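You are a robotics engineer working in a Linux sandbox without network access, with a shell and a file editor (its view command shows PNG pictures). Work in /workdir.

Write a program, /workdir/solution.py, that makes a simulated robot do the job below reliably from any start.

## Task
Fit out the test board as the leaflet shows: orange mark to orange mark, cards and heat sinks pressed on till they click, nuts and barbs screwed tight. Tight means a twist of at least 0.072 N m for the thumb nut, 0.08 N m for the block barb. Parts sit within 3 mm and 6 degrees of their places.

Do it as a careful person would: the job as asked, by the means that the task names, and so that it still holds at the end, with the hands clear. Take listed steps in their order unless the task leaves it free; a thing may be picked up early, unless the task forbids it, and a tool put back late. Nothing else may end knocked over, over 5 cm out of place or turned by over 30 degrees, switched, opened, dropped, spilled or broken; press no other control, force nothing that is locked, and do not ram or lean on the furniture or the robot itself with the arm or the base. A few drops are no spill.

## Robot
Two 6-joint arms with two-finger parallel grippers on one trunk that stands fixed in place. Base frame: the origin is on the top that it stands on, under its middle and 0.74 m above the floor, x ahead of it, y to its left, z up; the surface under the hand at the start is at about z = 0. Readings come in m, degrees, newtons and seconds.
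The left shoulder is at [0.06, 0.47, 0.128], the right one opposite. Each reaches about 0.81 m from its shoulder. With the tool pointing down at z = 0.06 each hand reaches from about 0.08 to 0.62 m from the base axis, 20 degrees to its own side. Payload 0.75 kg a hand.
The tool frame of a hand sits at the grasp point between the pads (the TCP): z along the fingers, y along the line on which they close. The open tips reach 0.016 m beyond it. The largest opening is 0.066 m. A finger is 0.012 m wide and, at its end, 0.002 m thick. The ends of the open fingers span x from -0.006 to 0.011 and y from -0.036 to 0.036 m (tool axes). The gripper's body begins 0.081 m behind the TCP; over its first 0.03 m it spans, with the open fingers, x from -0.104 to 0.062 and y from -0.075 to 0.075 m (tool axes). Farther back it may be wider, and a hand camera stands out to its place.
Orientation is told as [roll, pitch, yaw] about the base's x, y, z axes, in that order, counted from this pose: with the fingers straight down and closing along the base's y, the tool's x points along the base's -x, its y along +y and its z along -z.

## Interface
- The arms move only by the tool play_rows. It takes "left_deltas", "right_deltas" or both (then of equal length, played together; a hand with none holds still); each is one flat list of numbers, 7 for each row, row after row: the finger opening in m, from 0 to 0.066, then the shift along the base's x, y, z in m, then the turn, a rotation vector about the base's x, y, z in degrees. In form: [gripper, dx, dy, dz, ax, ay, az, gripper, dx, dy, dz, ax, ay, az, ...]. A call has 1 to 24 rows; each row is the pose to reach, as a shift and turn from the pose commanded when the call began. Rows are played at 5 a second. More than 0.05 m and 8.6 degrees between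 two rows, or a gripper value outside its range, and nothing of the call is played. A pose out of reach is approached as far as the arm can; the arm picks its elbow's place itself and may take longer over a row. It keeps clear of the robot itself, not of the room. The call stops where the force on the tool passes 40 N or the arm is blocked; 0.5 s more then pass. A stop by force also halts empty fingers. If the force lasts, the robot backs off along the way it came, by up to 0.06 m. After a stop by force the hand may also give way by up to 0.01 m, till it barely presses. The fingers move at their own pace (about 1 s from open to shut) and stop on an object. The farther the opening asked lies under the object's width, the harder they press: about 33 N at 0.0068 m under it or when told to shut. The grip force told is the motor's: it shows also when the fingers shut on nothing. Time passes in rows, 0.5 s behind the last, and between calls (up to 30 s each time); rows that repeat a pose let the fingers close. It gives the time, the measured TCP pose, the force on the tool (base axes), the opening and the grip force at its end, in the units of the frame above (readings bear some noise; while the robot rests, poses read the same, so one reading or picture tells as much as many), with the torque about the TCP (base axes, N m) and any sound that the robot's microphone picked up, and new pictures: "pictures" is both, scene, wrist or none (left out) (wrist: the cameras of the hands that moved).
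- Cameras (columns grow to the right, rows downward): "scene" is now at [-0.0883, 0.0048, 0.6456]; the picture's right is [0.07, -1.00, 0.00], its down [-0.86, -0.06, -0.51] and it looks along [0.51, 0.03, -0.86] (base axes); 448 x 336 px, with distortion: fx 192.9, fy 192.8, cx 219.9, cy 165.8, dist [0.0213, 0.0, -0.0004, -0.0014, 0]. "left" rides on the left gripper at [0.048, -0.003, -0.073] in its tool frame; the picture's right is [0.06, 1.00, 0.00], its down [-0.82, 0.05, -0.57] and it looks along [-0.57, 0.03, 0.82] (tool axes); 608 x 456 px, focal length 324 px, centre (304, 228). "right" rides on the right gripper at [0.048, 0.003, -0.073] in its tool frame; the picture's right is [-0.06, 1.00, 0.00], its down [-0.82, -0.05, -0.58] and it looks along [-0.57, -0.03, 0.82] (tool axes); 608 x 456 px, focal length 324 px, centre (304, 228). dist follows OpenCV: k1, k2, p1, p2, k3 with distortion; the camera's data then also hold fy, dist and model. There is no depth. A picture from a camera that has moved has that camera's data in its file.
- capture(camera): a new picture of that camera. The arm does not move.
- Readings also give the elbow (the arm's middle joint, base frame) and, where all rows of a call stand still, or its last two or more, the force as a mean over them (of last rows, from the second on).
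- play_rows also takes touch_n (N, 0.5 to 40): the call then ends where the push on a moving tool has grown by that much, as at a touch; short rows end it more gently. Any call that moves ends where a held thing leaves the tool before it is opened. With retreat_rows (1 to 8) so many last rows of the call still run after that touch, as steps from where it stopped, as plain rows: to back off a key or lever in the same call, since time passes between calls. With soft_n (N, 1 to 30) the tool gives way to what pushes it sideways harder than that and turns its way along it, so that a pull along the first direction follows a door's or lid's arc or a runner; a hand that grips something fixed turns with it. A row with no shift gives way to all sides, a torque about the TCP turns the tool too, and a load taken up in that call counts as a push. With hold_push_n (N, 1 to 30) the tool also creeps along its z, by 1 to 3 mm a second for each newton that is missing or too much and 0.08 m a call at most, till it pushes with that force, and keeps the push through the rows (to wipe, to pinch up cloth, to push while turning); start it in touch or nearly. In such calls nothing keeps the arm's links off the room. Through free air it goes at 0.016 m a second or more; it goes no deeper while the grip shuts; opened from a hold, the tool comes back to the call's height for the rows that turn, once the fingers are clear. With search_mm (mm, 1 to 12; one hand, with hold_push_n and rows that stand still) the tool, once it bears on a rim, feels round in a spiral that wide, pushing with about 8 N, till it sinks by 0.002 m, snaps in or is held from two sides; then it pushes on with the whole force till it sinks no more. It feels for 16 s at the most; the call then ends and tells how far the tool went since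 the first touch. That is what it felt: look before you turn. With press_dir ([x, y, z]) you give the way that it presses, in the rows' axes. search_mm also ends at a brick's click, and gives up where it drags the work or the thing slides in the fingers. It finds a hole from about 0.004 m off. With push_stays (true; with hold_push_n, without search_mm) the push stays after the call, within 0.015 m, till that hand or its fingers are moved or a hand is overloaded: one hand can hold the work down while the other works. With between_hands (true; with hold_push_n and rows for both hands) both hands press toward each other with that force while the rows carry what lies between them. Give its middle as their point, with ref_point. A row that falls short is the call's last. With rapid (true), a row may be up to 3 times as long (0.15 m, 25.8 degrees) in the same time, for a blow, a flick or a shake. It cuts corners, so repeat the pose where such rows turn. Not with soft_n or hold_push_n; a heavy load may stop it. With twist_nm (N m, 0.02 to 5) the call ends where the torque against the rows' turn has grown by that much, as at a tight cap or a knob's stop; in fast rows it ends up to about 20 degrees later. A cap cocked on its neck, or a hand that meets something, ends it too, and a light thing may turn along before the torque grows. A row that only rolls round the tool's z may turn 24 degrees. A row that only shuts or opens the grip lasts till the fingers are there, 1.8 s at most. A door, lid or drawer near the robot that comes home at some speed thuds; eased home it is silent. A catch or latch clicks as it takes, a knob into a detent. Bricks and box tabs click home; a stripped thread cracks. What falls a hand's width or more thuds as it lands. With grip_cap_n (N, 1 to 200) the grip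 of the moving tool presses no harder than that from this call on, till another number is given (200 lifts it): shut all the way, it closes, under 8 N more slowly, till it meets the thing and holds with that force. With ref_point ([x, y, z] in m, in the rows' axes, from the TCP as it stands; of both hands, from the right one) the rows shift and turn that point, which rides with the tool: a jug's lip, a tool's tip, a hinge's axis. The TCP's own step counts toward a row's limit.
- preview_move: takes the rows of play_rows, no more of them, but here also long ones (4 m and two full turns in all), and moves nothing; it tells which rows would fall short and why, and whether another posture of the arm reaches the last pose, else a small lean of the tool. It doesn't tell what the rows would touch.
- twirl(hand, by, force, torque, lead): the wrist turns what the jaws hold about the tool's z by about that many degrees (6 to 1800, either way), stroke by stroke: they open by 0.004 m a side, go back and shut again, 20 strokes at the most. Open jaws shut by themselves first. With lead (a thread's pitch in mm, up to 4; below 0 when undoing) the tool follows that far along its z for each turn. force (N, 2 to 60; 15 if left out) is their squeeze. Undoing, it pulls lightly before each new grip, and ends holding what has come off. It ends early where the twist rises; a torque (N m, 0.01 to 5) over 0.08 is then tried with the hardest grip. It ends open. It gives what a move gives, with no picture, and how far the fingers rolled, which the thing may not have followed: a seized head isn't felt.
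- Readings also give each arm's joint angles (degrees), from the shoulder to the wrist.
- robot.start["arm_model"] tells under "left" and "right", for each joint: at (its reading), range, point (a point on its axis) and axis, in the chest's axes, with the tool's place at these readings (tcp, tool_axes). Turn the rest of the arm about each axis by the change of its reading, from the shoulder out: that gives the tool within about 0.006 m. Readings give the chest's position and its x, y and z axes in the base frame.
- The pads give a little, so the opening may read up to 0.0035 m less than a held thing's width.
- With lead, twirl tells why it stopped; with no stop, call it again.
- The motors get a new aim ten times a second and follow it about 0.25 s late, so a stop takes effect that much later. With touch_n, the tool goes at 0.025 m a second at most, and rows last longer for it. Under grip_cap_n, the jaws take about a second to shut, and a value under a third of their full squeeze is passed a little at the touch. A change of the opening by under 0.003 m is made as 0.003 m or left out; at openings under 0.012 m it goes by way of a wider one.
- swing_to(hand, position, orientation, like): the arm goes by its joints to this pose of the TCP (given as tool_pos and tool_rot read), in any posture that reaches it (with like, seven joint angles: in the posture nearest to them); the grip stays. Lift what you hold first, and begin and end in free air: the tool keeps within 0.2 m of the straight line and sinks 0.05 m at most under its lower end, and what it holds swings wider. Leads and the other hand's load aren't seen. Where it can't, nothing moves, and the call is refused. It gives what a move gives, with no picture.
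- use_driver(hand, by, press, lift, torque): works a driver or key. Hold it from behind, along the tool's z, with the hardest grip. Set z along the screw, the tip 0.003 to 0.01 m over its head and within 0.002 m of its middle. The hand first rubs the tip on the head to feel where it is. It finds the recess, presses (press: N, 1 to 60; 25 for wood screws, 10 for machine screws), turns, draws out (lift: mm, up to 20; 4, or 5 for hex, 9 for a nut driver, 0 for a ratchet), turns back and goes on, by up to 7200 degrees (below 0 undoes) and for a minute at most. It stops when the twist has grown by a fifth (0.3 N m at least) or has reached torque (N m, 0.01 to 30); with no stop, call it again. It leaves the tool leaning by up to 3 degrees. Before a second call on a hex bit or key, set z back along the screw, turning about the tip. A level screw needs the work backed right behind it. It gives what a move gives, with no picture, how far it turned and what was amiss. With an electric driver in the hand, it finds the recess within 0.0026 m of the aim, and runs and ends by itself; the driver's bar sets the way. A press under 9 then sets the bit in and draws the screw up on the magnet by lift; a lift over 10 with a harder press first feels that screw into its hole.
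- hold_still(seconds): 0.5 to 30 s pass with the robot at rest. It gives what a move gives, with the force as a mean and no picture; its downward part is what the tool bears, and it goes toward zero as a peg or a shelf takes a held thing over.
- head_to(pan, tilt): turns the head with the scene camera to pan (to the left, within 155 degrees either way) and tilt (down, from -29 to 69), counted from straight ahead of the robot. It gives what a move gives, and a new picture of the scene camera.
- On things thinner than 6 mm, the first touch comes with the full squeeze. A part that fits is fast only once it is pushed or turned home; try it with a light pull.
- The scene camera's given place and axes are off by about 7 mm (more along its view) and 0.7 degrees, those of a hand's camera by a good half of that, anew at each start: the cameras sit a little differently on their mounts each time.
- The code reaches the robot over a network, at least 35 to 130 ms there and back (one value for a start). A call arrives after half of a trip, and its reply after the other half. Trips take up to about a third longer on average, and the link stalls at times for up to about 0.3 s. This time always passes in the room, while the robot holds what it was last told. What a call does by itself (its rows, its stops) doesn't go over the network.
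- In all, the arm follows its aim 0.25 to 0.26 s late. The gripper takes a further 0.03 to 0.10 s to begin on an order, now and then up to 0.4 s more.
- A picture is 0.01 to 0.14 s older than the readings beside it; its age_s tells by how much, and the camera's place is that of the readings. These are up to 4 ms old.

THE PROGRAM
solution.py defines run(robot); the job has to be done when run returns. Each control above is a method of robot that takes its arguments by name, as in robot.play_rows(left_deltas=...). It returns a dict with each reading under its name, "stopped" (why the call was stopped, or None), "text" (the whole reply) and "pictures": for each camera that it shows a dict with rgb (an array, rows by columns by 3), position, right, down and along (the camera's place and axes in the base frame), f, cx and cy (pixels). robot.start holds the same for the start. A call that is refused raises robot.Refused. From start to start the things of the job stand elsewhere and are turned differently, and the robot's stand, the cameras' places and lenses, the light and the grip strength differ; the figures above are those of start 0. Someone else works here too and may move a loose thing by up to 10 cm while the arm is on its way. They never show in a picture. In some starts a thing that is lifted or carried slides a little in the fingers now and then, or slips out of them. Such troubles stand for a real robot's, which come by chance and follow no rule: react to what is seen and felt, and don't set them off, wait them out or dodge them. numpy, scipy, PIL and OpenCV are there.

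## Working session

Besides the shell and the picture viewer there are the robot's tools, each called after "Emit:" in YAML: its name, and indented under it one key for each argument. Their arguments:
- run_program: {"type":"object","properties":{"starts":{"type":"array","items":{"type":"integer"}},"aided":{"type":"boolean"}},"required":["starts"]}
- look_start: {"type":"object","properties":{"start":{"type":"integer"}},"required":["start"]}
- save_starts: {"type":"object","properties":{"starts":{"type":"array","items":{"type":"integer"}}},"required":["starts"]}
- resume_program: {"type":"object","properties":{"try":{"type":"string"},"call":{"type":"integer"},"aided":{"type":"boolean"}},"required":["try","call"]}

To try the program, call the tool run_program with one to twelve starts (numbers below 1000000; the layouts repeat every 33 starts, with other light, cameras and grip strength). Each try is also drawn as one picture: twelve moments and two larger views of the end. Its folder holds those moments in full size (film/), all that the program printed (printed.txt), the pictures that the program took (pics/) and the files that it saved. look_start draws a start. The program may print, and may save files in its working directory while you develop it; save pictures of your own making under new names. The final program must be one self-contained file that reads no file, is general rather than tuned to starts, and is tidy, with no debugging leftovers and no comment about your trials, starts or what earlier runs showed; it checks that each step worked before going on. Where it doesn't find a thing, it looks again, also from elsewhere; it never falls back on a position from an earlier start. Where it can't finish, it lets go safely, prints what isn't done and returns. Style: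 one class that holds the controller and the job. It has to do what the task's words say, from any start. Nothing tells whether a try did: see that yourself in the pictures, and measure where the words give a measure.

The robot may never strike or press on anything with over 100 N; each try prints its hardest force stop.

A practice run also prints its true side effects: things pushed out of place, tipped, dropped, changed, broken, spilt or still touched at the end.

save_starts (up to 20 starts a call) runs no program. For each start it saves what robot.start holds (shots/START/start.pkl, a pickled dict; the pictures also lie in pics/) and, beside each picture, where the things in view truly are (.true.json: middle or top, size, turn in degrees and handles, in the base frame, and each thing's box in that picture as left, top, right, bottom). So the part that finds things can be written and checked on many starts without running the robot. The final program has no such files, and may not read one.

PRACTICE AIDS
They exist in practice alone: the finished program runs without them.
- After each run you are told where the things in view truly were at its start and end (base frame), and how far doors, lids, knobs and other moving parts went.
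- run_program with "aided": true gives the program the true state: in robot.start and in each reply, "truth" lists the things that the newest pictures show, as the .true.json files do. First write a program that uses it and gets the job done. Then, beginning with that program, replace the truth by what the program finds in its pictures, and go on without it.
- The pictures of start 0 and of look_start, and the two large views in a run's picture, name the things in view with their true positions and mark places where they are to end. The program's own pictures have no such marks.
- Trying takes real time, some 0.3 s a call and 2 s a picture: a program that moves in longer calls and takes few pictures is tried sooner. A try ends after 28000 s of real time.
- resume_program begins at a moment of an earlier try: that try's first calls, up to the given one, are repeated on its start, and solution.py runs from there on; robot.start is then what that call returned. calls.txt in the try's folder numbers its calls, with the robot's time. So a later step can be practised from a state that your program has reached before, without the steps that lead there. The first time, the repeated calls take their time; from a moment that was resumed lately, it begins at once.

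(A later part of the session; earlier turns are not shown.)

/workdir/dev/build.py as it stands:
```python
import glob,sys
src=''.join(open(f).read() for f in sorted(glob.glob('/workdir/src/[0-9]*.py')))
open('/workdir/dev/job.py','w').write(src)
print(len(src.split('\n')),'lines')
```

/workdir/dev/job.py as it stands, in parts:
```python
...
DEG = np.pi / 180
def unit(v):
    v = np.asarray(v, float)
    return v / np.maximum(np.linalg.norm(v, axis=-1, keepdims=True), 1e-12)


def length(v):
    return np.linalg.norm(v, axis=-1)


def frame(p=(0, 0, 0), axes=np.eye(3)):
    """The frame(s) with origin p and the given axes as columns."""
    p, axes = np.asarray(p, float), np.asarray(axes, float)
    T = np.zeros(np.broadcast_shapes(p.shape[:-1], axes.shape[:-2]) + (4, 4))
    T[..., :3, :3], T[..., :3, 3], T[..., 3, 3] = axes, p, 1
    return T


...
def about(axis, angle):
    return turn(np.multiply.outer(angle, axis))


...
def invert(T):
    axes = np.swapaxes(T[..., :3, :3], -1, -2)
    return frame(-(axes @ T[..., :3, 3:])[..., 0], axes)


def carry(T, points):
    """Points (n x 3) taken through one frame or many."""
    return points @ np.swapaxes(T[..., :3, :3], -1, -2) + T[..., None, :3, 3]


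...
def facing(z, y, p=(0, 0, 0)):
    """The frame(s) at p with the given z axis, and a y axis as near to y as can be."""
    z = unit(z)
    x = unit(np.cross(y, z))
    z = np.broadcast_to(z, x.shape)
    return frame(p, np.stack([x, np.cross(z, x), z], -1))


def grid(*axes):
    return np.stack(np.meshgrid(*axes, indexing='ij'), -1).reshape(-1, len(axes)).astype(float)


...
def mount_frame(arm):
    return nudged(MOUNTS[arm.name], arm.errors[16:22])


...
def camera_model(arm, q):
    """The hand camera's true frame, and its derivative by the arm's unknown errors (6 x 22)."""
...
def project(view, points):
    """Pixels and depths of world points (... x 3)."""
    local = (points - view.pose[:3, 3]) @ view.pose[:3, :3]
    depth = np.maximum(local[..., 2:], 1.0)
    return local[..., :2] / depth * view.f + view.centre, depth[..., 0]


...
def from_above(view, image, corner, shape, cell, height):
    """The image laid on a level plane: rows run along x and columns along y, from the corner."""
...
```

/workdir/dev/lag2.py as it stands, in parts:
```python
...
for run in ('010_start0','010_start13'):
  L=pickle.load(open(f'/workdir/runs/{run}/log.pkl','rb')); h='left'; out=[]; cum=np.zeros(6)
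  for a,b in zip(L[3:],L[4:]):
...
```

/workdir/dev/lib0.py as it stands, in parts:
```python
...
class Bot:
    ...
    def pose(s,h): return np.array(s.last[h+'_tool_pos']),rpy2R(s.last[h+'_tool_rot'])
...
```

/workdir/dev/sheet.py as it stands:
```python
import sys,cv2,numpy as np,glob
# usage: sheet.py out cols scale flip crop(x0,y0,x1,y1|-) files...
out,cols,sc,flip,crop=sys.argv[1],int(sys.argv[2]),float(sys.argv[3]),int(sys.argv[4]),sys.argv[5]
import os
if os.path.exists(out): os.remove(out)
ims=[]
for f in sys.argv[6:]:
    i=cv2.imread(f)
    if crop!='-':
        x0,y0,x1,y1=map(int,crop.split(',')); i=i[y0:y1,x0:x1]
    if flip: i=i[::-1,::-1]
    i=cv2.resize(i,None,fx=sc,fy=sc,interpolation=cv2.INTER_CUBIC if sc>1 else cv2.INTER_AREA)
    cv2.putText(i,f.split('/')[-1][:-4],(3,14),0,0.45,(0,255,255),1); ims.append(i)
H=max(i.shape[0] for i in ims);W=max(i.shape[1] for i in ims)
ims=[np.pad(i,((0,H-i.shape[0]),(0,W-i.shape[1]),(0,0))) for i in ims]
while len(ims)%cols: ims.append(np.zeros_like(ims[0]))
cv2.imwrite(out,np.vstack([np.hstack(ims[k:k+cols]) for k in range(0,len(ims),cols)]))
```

View /workdir/v/a.png

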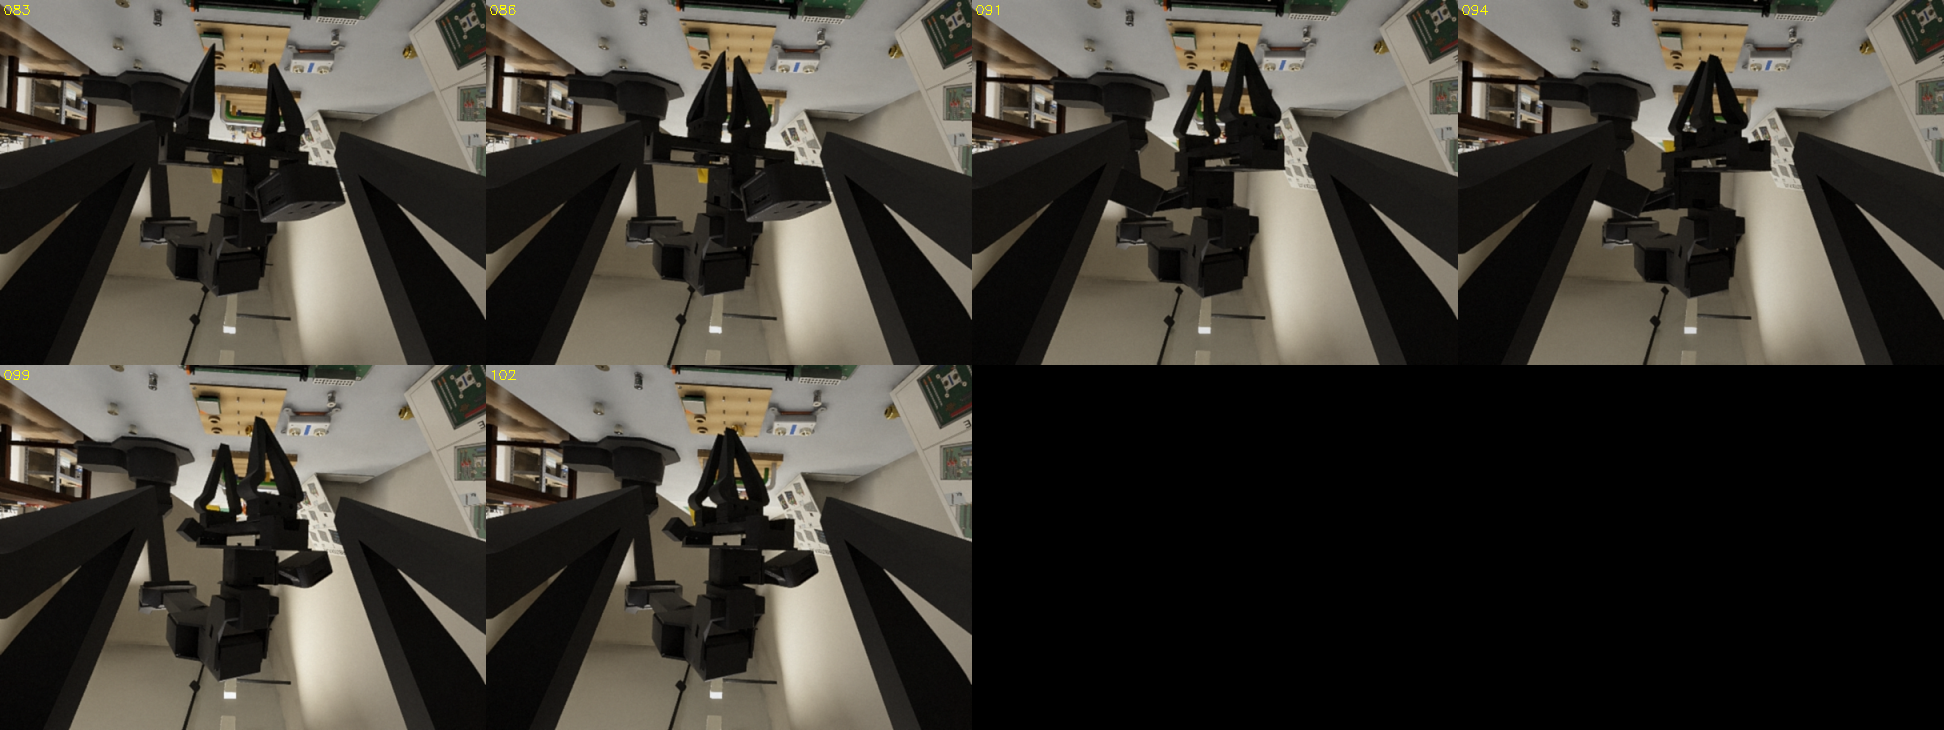

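View /workdir/v/b.png

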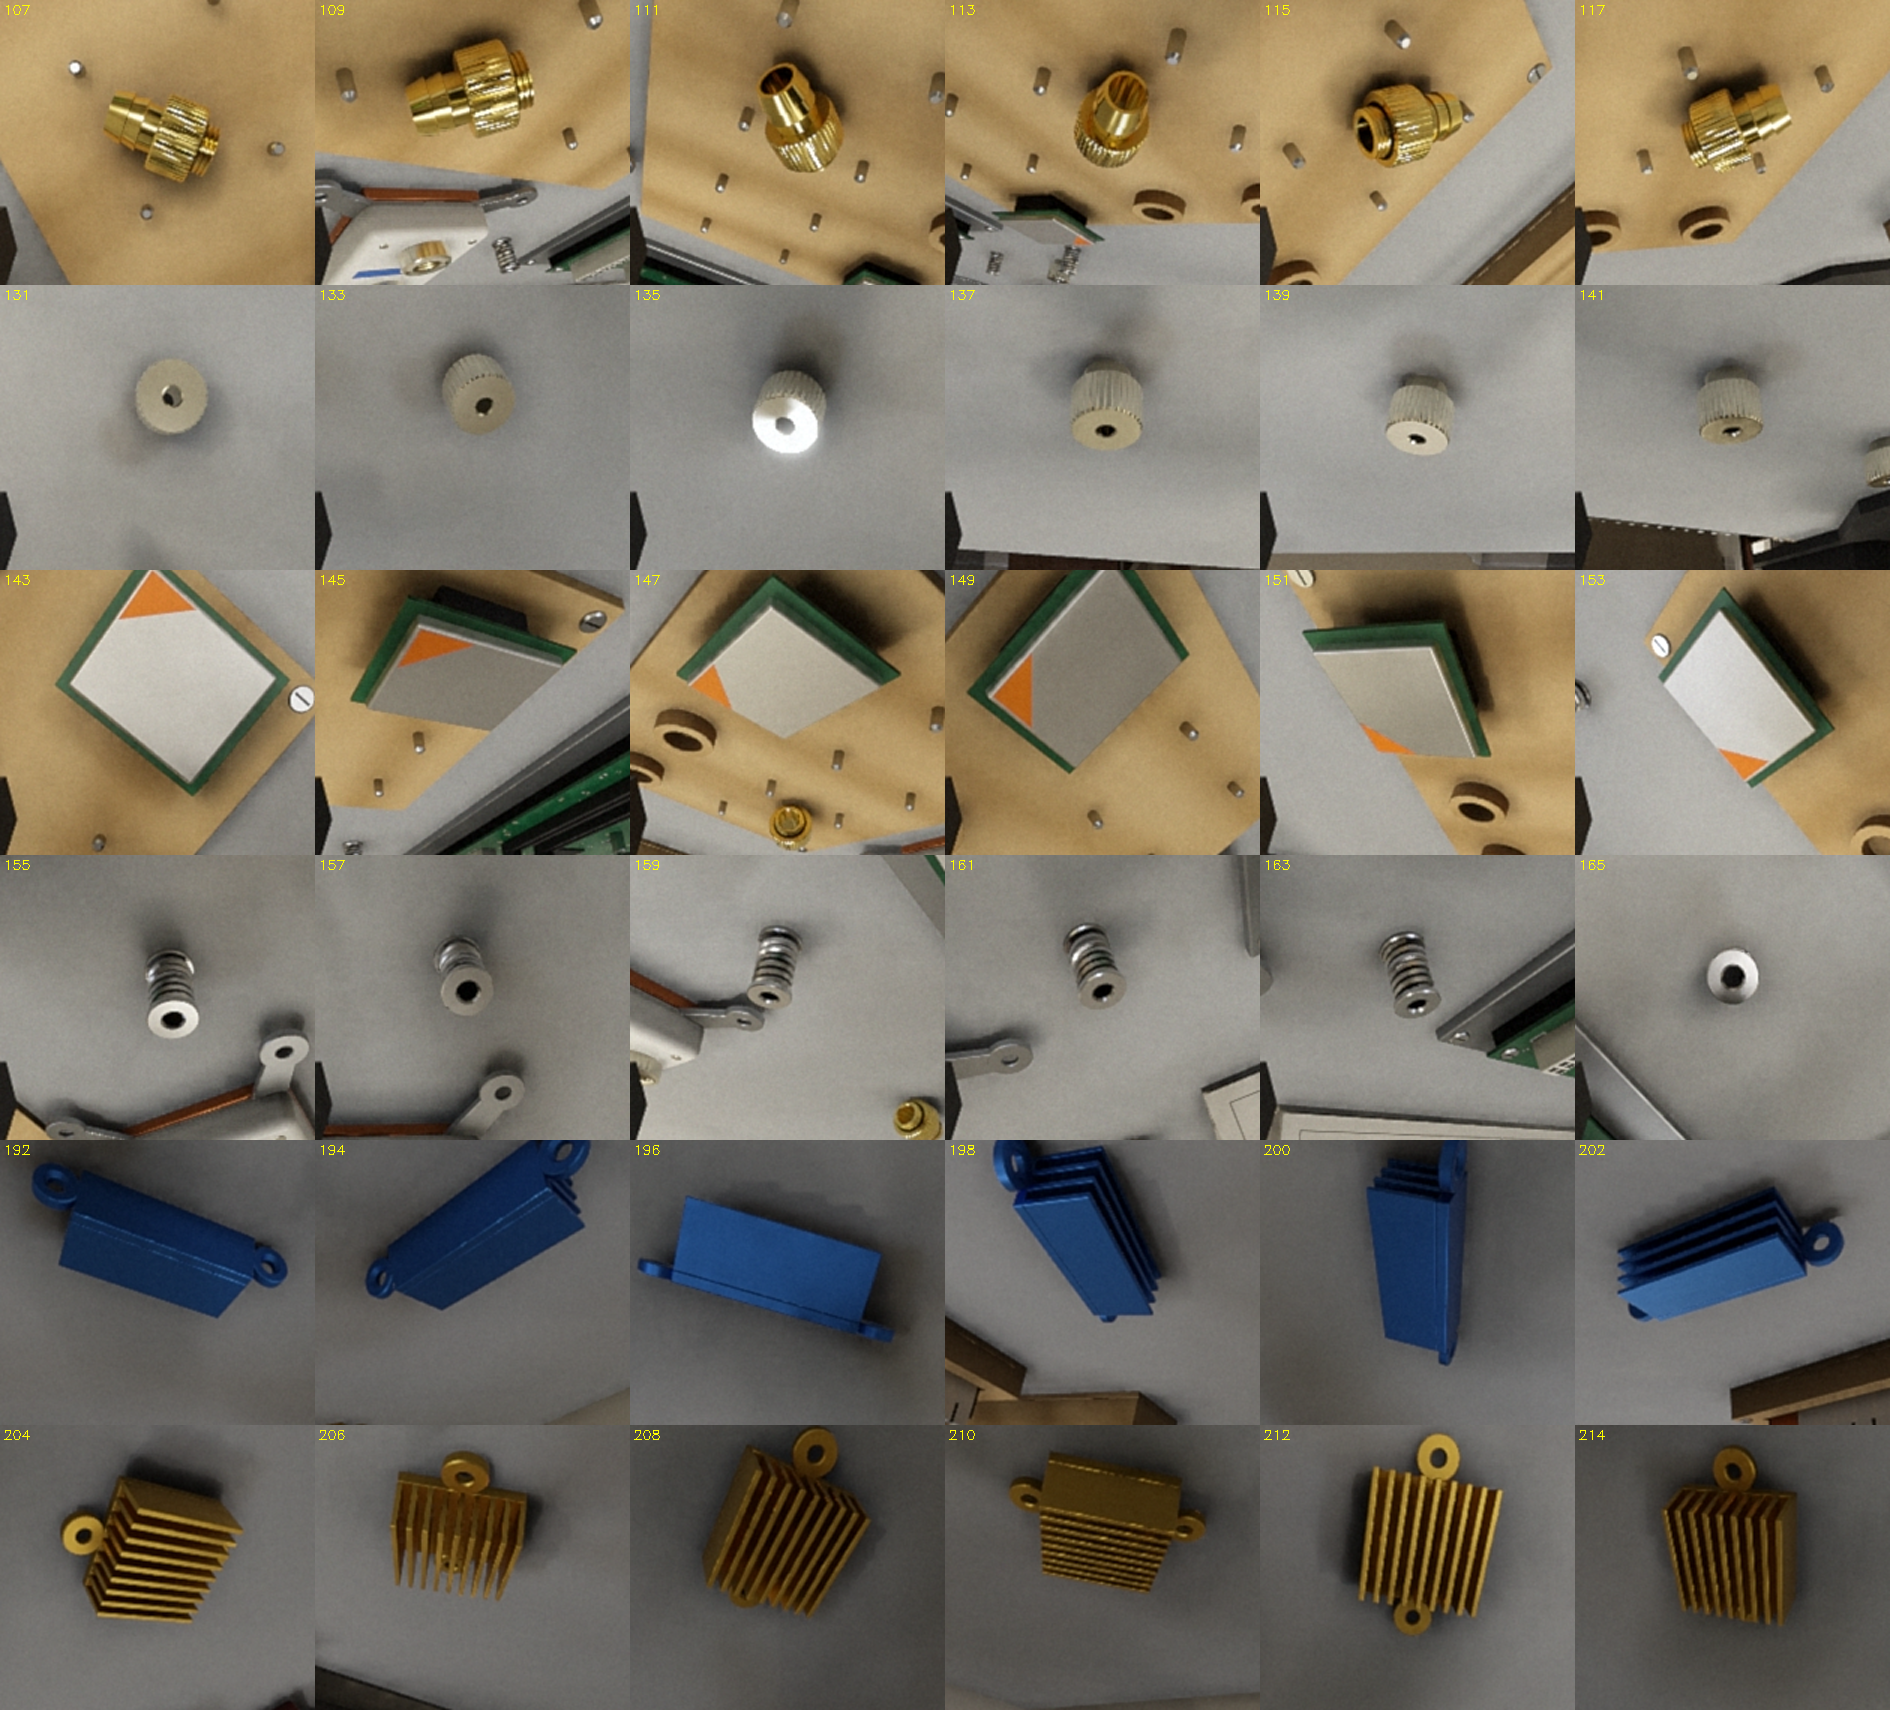

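```bash
cd /workdir; python3 dev/sheet.py v/a.png 4 1.3 0 120,0,490,250 $(ls runs/011_start33/w/*.png | awk -F/ '{n=$4+0} (n>=118 && n<=129)||(n>=167&&n<=190)') $(ls runs/011_start4/w/*.png | awk -F/ '{n=$4+0} (n>=154 && n<=159)') ; python3 dev/sheet.py v/b.png 5 1.45 0 170,10,430,210 $(ls runs/011_start0/w/*.png | awk -F/ '{n=$4+0} (n>=79 && n<=148)')
```

```text
(no output)
```

View /workdir/v/a.png

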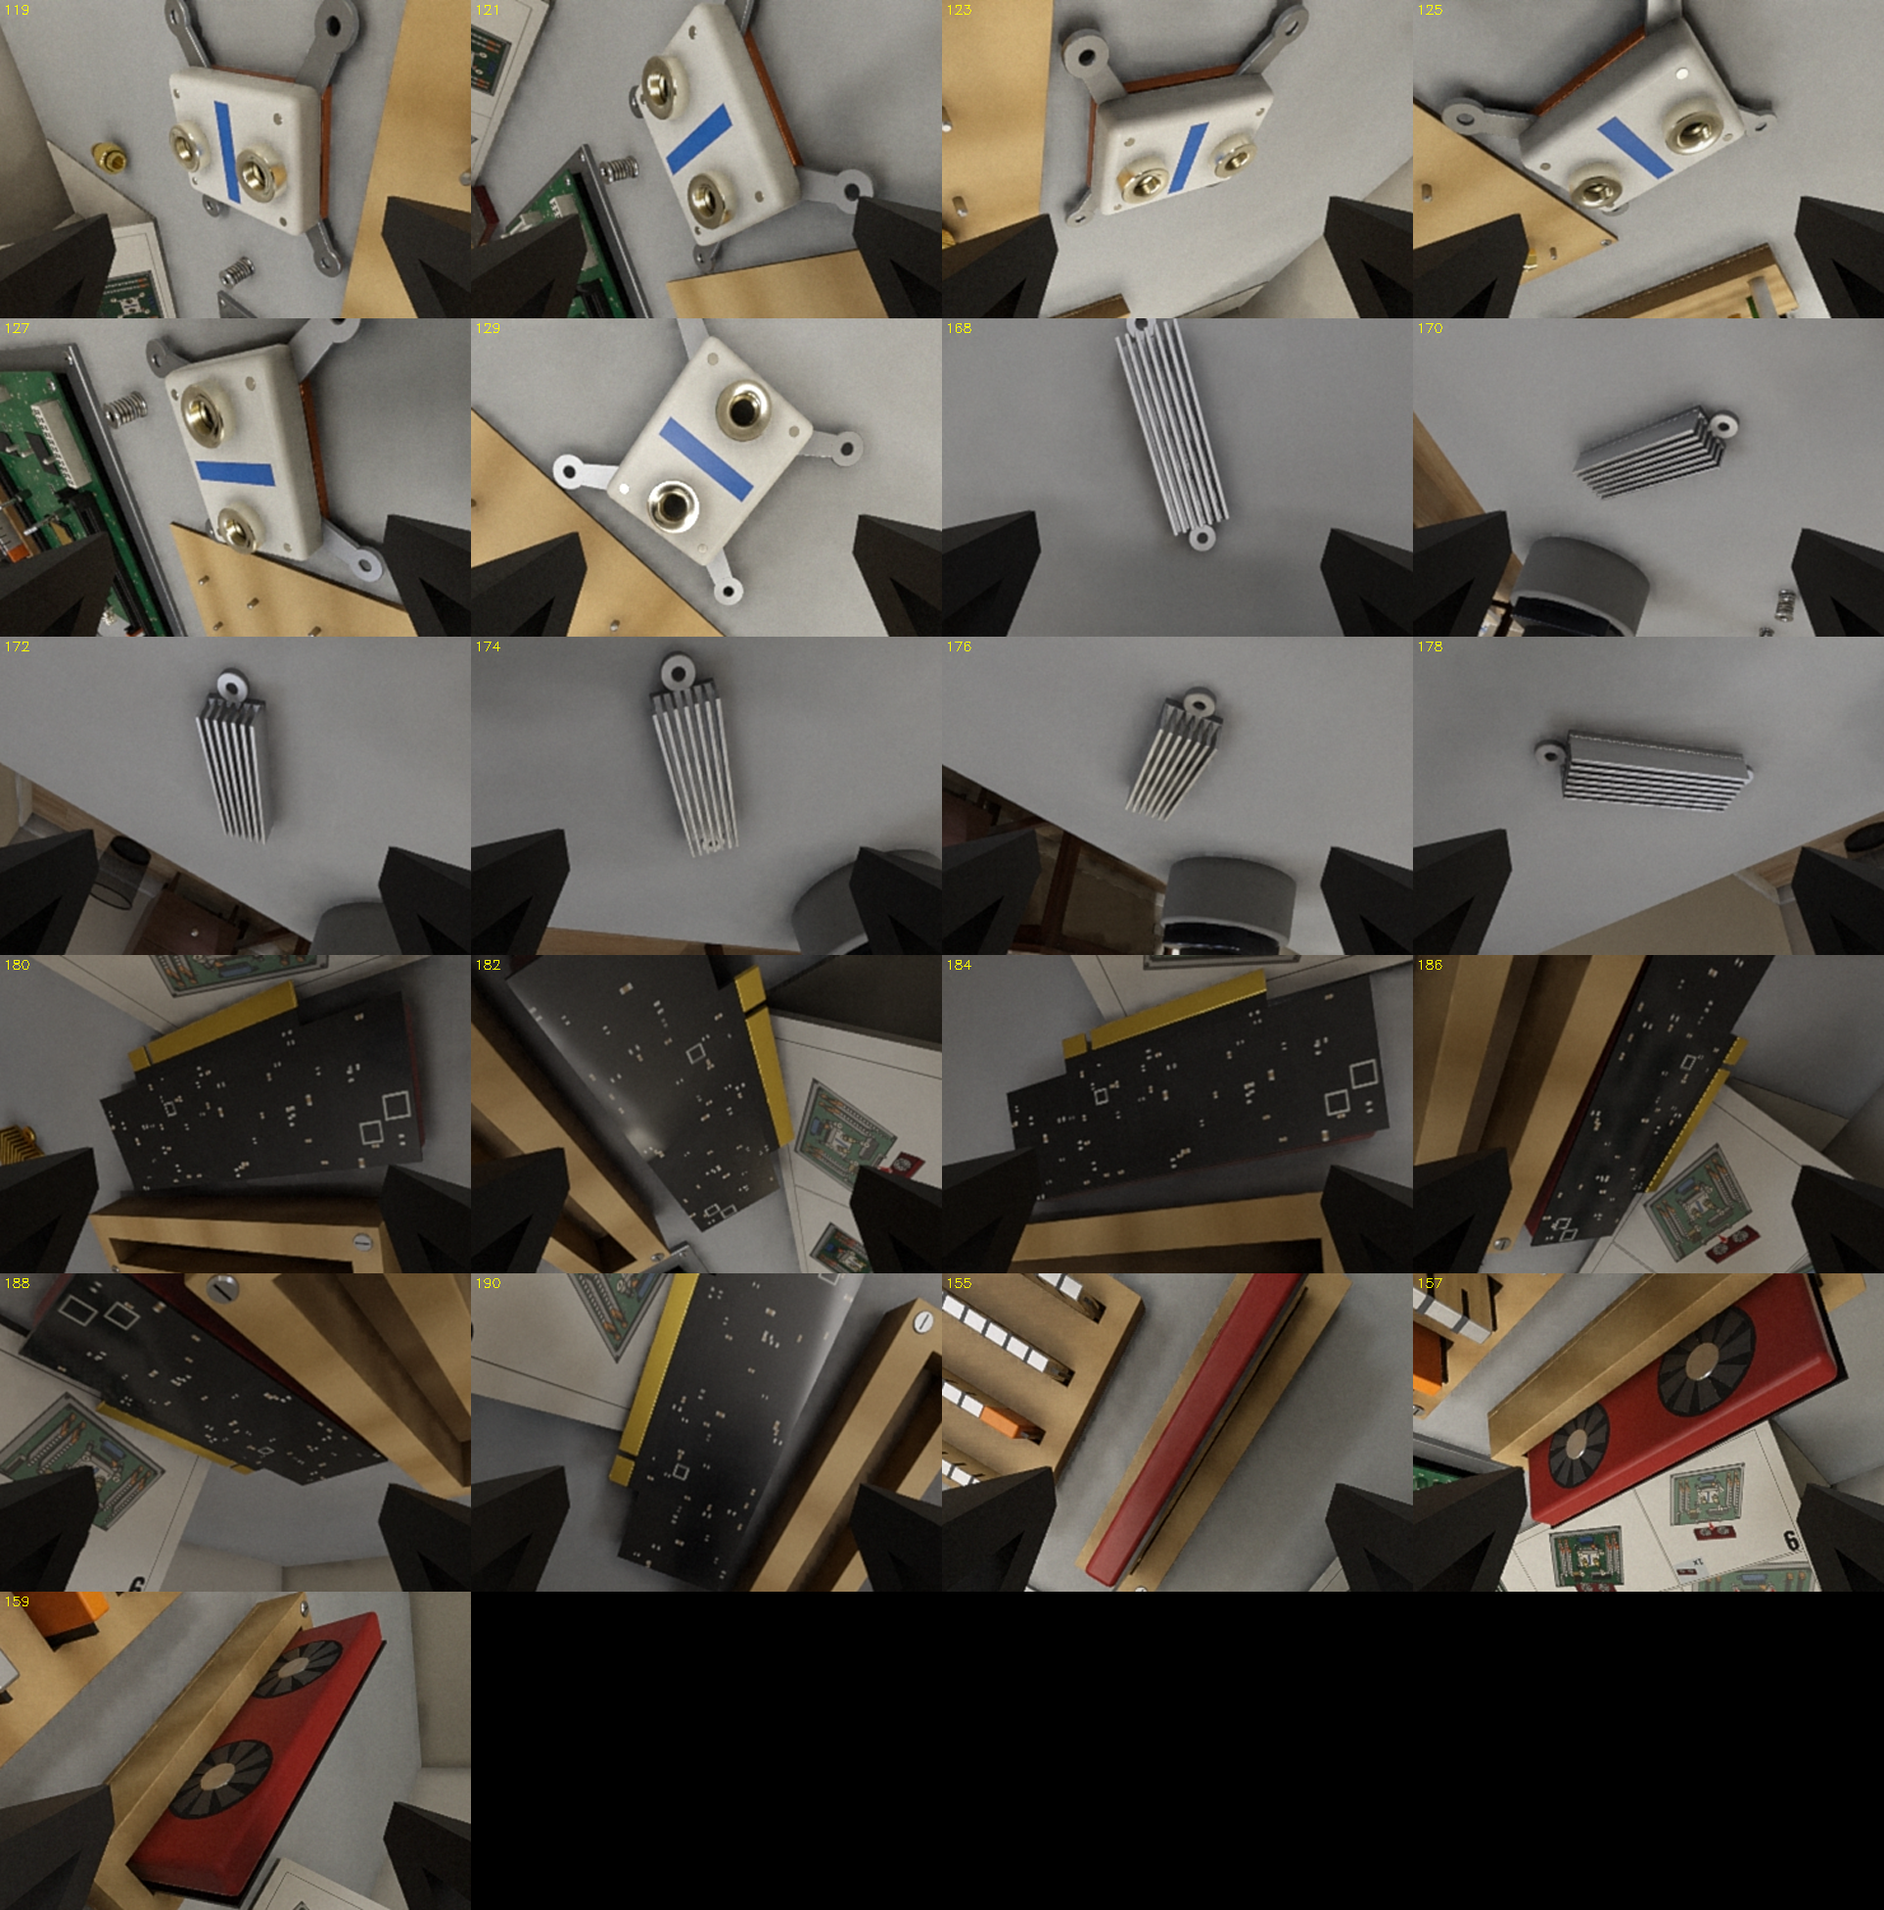

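View /workdir/v/b.png

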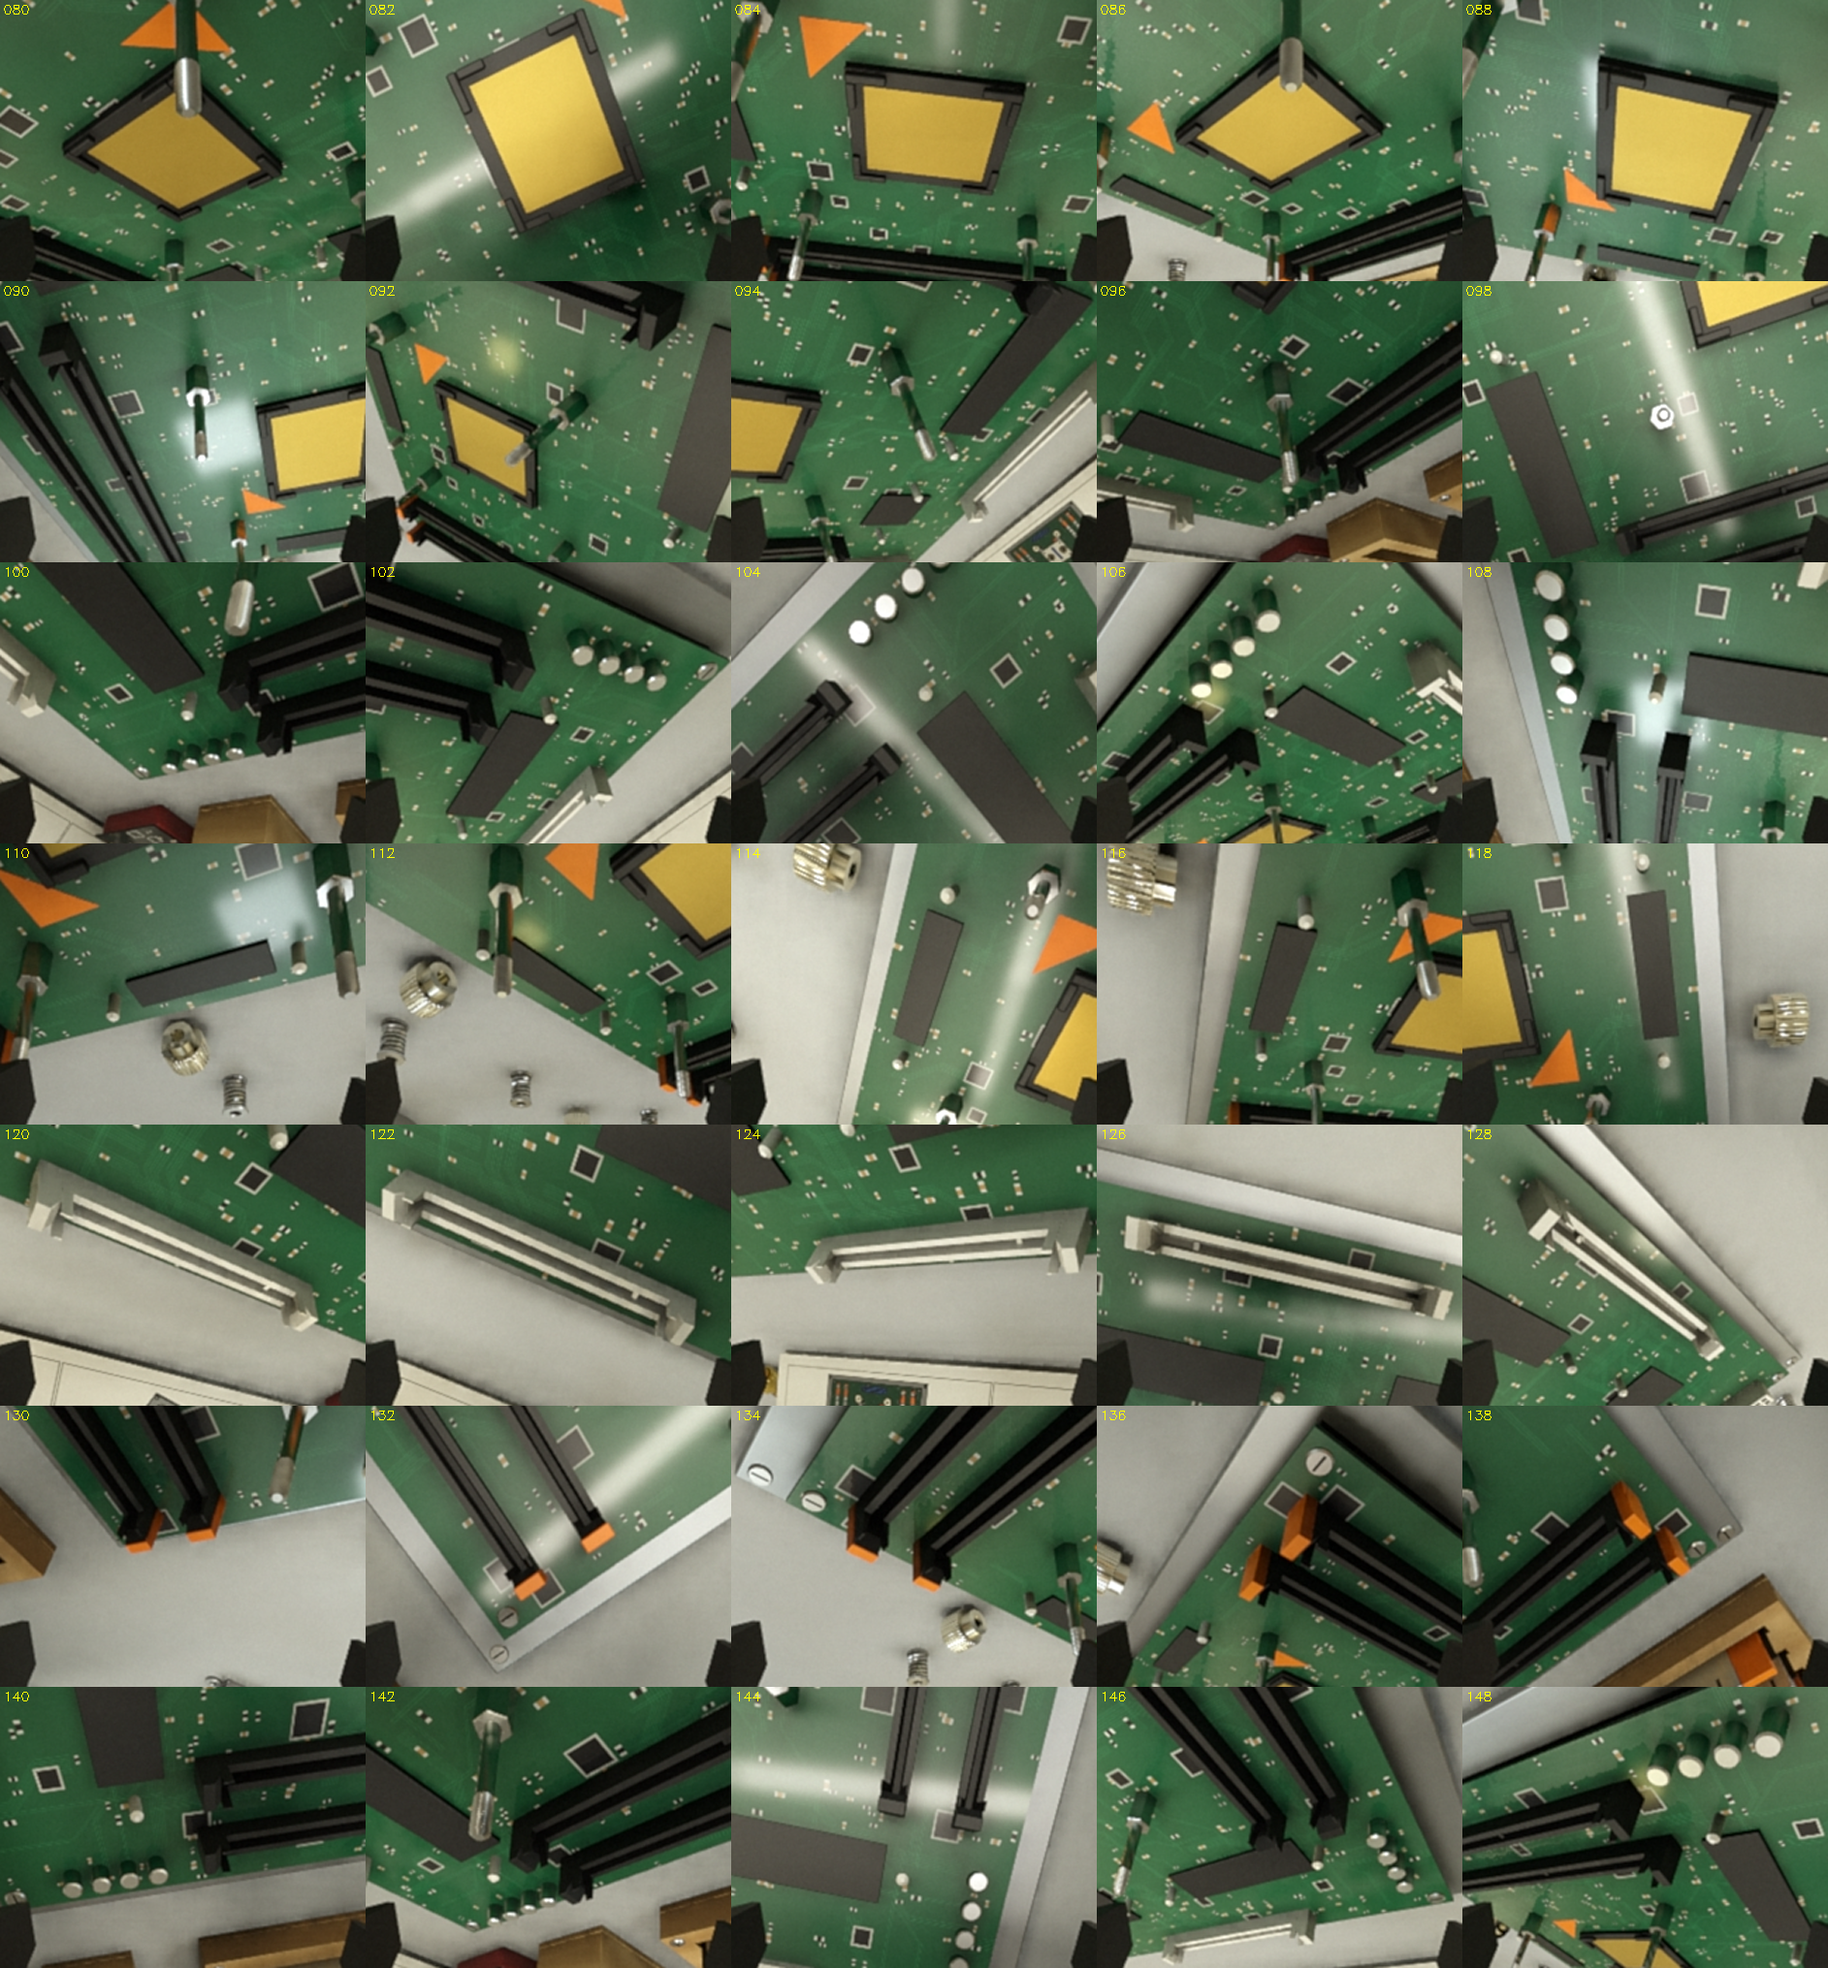

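```bash
cd /workdir/src
cat > 15_solids.py <<'E'


# ------------------------------------------------------------------------------------ solids

def solid(corners, colour=None, seen=True):
    """A convex solid. The cameras look for its edges only if it is seen."""
    return Record(corners=np.asarray(corners, float), colour=colour, seen=seen, normal=None)


def span(size):
    return (-size / 2, size / 2) if np.isscalar(size) else size


def box(x, y, z, colour=None, seen=True):
    """Each side is a range, or a length about zero."""
    return solid(grid(span(x), span(y), span(z)), colour, seen)


def circle(diameter, z, at=(0, 0)):
    angles = np.linspace(0, 2 * np.pi, 12 if diameter < 8 else 16 if diameter < 15 else 24, endpoint=False)
    radius = diameter / (1 + np.cos(angles[1] / 2))
    return np.c_[at[0] + radius * np.cos(angles), at[1] + radius * np.sin(angles), np.full(len(angles), z)]


def drum(diameter, z, at=(0, 0), colour=None, seen=True):
    return solid(np.vstack([circle(diameter, z[0], at), circle(diameter, z[1], at)]), colour, seen)


def mark(corners, normal, colour=None):
    """A flat outline on a surface: a print, or the mouth of a hole."""
    return Record(corners=np.asarray(corners, float), colour=colour, seen=True, normal=np.asarray(normal, float))


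def patch(x, y, z, normal=Z, colour=None):
    (x0, x1), (y0, y1) = span(x), span(y)
    return mark([(x0, y0, z), (x1, y0, z), (x1, y1, z), (x0, y1, z)], normal, colour)


def placed(T, pieces):
    return [Record(corners=carry(T, piece.corners), colour=piece.colour, seen=piece.seen,
                   normal=None if piece.normal is None else T[:3, :3] @ piece.normal) for piece in pieces]


def hull_of(piece):
    """The planes, the edges (two ends, two normals) and the triangles (corners, normal) of a piece."""
    corners = piece.corners
    if piece.normal is not None:
        sides = [(a, b, piece.normal, piece.normal) for a, b in zip(corners, np.roll(corners, 1, 0))]
        return np.zeros((0, 4)), sides, [(a, b, corners.mean(0), normal) for a, b, normal, _ in sides]
    hull = ConvexHull(corners)
    normals, edges = hull.equations[:, :3], []
    for i, (triangle, neighbours) in enumerate(zip(hull.simplices, hull.neighbors)):
        edges += [(*corners[np.delete(triangle, k)], normals[i], normals[j])
                  for k, j in enumerate(neighbours) if j > i and normals[i] @ normals[j] < 0.9999]
    faces = [(*corners[triangle], normal) for triangle, normal in zip(hull.simplices, normals)]
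    return np.unique(hull.equations.round(5), axis=0), edges, faces


def build(pieces, step=2.0):
    """A model: its solids' planes, points along its edges, and points on its faces with their colours."""
    planes, edges, skin, random = [], [], [], np.random.default_rng(0)
    for piece in pieces:
        own, sides, faces = hull_of(piece)
        planes += [own] if len(own) else []
        for a, b, left, right in sides if piece.seen else ():
            count = max(1, round(length(b - a) / step))
            rounded = piece.normal is None and left @ right > 0.8
            edges += [np.r_[a + (b - a) * (k + 0.5) / count, unit(b - a), left, right, rounded, length(b - a) / count]
                      for k in range(count)]
        for a, b, c, normal in faces:
            share = random.dirichlet((1, 1, 1), int(length(np.cross(b - a, c - a)) / 2 / step ** 2 + random.random()))
            skin += [np.r_[point, normal, COLOURS.index(piece.colour)] for point in share @ [a, b, c]]
    model = Record(pieces=pieces, planes=np.vstack(planes), firsts=np.cumsum([0] + [len(own) for own in planes])[:-1],
                   corners=np.vstack([piece.corners for piece in pieces if piece.normal is None]))
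    edges, skin = np.reshape(edges, (-1, 14)), np.reshape(skin, (-1, 7))
    model.edges = edges[distance_to(model, edges[:, :3] + 0.2 * (edges[:, 6:9] + edges[:, 9:12])) > 0]
    model.skin = skin[distance_to(model, skin[:, :3] + 0.2 * skin[:, 3:6]) > 0]
    return model


def distance_to(model, points):
    """About how far the points lie outside the model; below zero, inside."""
    heights = points @ model.planes[:, :3].T + model.planes[:, 3]
    return np.maximum.reduceat(heights, model.firsts, axis=-1).min(-1)


def hidden_by(model, eye, points):
    """Which points the model hides from the eye (all in the model's frame)."""
    at_eye = model.planes[:, :3] @ eye + model.planes[:, 3] + 0.1
    at_point = points @ model.planes[:, :3].T + model.planes[:, 3] + 0.1
    crossing = at_eye / np.where(np.abs(at_eye - at_point) < 1e-9, -1e-9, at_eye - at_point)
    entering = at_eye > at_point + 1e-9
    enter = np.maximum.reduceat(np.where(entering, crossing, 0), model.firsts, axis=1)
    leave = np.minimum.reduceat(np.where(entering, 1, crossing), model.firsts, axis=1)
    return (enter < leave).any(1)


COLOURS = (None, 'grey', 'dark', 'blue', 'green', 'gold', 'orange', 'red')
E
cat > ../dev/tools.py <<'E'
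import sys,time,pickle,os,glob; sys.path.insert(0,'/workdir/dev')
from job import *
np.set_printoptions(precision=2,suppress=True,linewidth=190)
def load(run,tag=None,ns=None,remodel=True):
    d=glob.glob(f'/workdir/runs/{run}')[0]; st=pickle.load(open(d+'/state.pkl','rb')); arms={a['name']:Record(**a) for a in st['arms']}; V=[]
    for f in sorted(glob.glob(d+'/w/*.pkl')):
        m=pickle.load(open(f,'rb'))
        if tag is not None and m['tag'] not in ([tag] if isinstance(tag,str) else tag): continue
        if ns is not None and m['n'] not in ns: continue
        v=Record(**m); v.rgb=cv2.imread(f[:-3]+'png')[:,:,::-1].copy(); v.centre=np.array([303.5,227.5]); v.arm=arms[m['arm']]; v.run=run
        if remodel and not v.on_board: v.pose=camera_model(v.arm,v.q)[0]; v.tool=v.pose@invert(mount_frame(v.arm))
        V.append(v)
    return V,Record(**st)
def vis(model,T,v,others=()):
    E=model.edges; eye=(invert(T)@v.pose)[:3,3]; d=unit(eye-E[:,:3]); a,b=(d*E[:,6:9]).sum(1),(d*E[:,9:12]).sum(1)
    k=np.nonzero(np.where(E[:,12]>0,a*b<0,np.maximum(a,b)>0.1))[0]
    return k[~hidden_by(model,eye,E[k,:3])]
def crop(v,items,centre,half,size=380,gamma=0.8,upright=True):
    """virtual camera aimed at centre, showing +-half mm, z up; items=[(model,T)]"""
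    c=np.array(centre,float); d=c-v.pose[:3,3]; P=facing(d,-Z if abs(unit(d)[2])<0.97 else -X,v.pose[:3,3]); f=size/2/half*length(d)
    w=Record(pose=P,f=f,centre=np.array([size/2,size/2])); K=lambda u:np.array([[u.f,0,u.centre[0]],[0,u.f,u.centre[1]],[0,0,1]])
    im=cv2.warpPerspective(v.rgb,K(v)@v.pose[:3,:3].T@P[:3,:3]@np.linalg.inv(K(w)),(size,size),flags=cv2.INTER_CUBIC|cv2.WARP_INVERSE_MAP)
    im=(255*(im/255.)**gamma).astype(np.uint8)
    for m,T,*col in items:
        k=vis(m,T,v)
        for p in project(w,carry(T,m.edges[k,:3]))[0]:
            if np.abs(p).max()<1e4: cv2.circle(im,(int(p[0]*4),int(p[1]*4)),4,col[0] if col else (255,0,255),-1,cv2.LINE_AA,2)
    cv2.putText(im,str(getattr(v,'n','')),(2,12),0,0.4,(255,255,0),1); return im
def ortho(v,T,xr,yr,z,res=0.15,gamma=0.8,tick=10):
    """plane z of frame T; image x = T.x to the right, image y = T.y up"""
    w=Record(pose=invert(T)@v.pose,f=v.f,centre=v.centre); sh=(int((xr[1]-xr[0])/res),int((yr[1]-yr[0])/res))
    im=from_above(w,v.rgb,(xr[0],yr[0]),sh,res,z); im=np.ascontiguousarray((255*(im/255.)**gamma).astype(np.uint8).transpose(1,0,2)[::-1])
    return ticks(im,xr,yr,res,tick)
def ticks(im,xr,yr,res,tick):
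    for x in np.arange(np.ceil(xr[0]/tick)*tick,xr[1],tick):
        for y in np.arange(np.ceil(yr[0]/tick)*tick,yr[1],tick):
            p=(int((x-xr[0])/res),int(im.shape[0]-1-(y-yr[0])/res)); cv2.drawMarker(im,p,(255,0,255) if x==0 or y==0 else (0,255,255),cv2.MARKER_CROSS,5,1)
            if y-tick<yr[0]: cv2.putText(im,'%d'%x,(p[0]-8,im.shape[0]-3),0,0.33,(255,0,0),1)
            if x-tick<xr[0]: cv2.putText(im,'%d'%y,(0,p[1]+3),0,0.33,(255,0,0),1)
    return im
def sheet(ims,cols,out='a'):
    H=max(i.shape[0] for i in ims);W=max(i.shape[1] for i in ims); ims=[np.pad(i,((0,H-i.shape[0]),(0,W-i.shape[1]),(0,0))) for i in ims]
    while len(ims)%cols: ims.append(np.zeros_like(ims[0]))
    cv2.imwrite(f'/workdir/v/{out}.png',np.vstack([np.hstack(ims[k:k+cols]) for k in range(0,len(ims),cols)])[:,:,::-1])
def flow(ims,width,out='a'):
    rows=[[]]
    for i in ims:
        if rows[-1] and sum(j.shape[1] for j in rows[-1])+i.shape[1]>width: rows.append([])
        rows[-1].append(i)
    R=[]
    for r in rows:
        H=max(i.shape[0] for i in r); a=np.hstack([np.pad(i,((0,H-i.shape[0]),(0,0),(0,0))) for i in r]); R.append(np.pad(a,((0,0),(0,max(0,width-a.shape[1])),(0,0))))
    cv2.imwrite(f'/workdir/v/{out}.png',np.vstack(R)[:,:,::-1])
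def thing(st,name,near=None):
    c=[(carry(st.base,np.array([k[1:]]))[0],t) for k,t in st.things.items() if k[0]==name]
    return min(c,key=lambda c:length(c[0]-near)) if near is not None else c[0]
def aim(V):
    """point where the views' aim rays meet"""
    A=np.zeros((3,3));b=np.zeros(3)
    for v in V: r=v.pose[:3,:3]@unit((0,110-228,324)); M=np.eye(3)-np.outer(r,r); A+=M; b+=M@v.pose[:3,3]
    return np.linalg.solve(A,b)
E
cd ..; python3 dev/build.py; cat > dev/m1.py <<'E'
from tools import *
ims=[]
def top(V): return min(V,key=lambda v:unit(aim(V)-v.pose[:3,3])[2])
for name,xr,yr,z,res in [('water block',(-56,56),(-56,56),24,0.2),('graphics card',(-90,90),(-45,45),16.5,0.22),('processor',(-27,27),(-27,27),18,0.15),('long heat sink',(-50,50),(-16,16),13,0.15),('square heat sink',(-32,32),(-22,22),15,0.15),('narrow heat sink',(-40,40),(-16,16),14,0.15),('block barb',(-20,20),(-14,14),14,0.1)]:
    V,st=load('011_start33',name); c,t=thing(st,name,aim(V)); T=frame(c*(1,1,0))@about(Z,t['yaw']*DEG); print(name,c,t)
    ims.append(ortho(top(V),T,xr,yr,z,res,0.6 if 'card' in name else 0.8))
flow(ims,1760)
E
cd dev; python3 m1.py
```

```text
631 lines
water block [ 115.88 -259.85   14.  ] {'name': 'water block', 'centre': [0.416, -0.236, 0.014], 'size': [0.094, 0.102, 0.028], 'yaw': -174.0, 'tilt': 0, 'foot_top_z': [0.0, 0.028]}
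graphics card [198.88 238.15   8.  ] {'name': 'graphics card', 'centre': [0.499, 0.262, 0.008], 'size': [0.15, 0.017, 0.064], 'yaw': -87.0, 'tilt': 90, 'foot_top_z': [0.0, 0.017]}
processor [ -57.12 -206.85   16.  ] {'name': 'processor', 'centre': [0.243, -0.183, 0.016], 'size': [0.038, 0.045, 0.004], 'yaw': 0.0, 'tilt': 0, 'foot_top_z': [0.014, 0.018]}
long heat sink [-245.12  126.15    7.  ] {'name': 'long heat sink', 'centre': [0.055, 0.15, 0.007], 'size': [0.091, 0.022, 0.013], 'yaw': 35.0, 'tilt': 0, 'foot_top_z': [0.0, 0.013]}
square heat sink [186.88 442.15   8.  ] {'name': 'square heat sink', 'centre': [0.487, 0.466, 0.008], 'size': [0.053, 0.032, 0.015], 'yaw': -48.0, 'tilt': 0, 'foot_top_z': [0.0, 0.015]}
narrow heat sink [ -2.12 404.15   7.  ] {'name': 'narrow heat sink', 'centre': [0.298, 0.428, 0.007], 'size': [0.069, 0.014, 0.02], 'yaw': 167.0, 'tilt': 90, 'foot_top_z': [0.0, 0.014]}
block barb [  16.88 -297.85   14.  ] {'name': 'block barb', 'centre': [0.317, -0.274, 0.014], 'size': [0.02, 0.02, 0.029], 'yaw': -47.0, 'tilt': 90, 'foot_top_z': [0.004, 0.024]}
```

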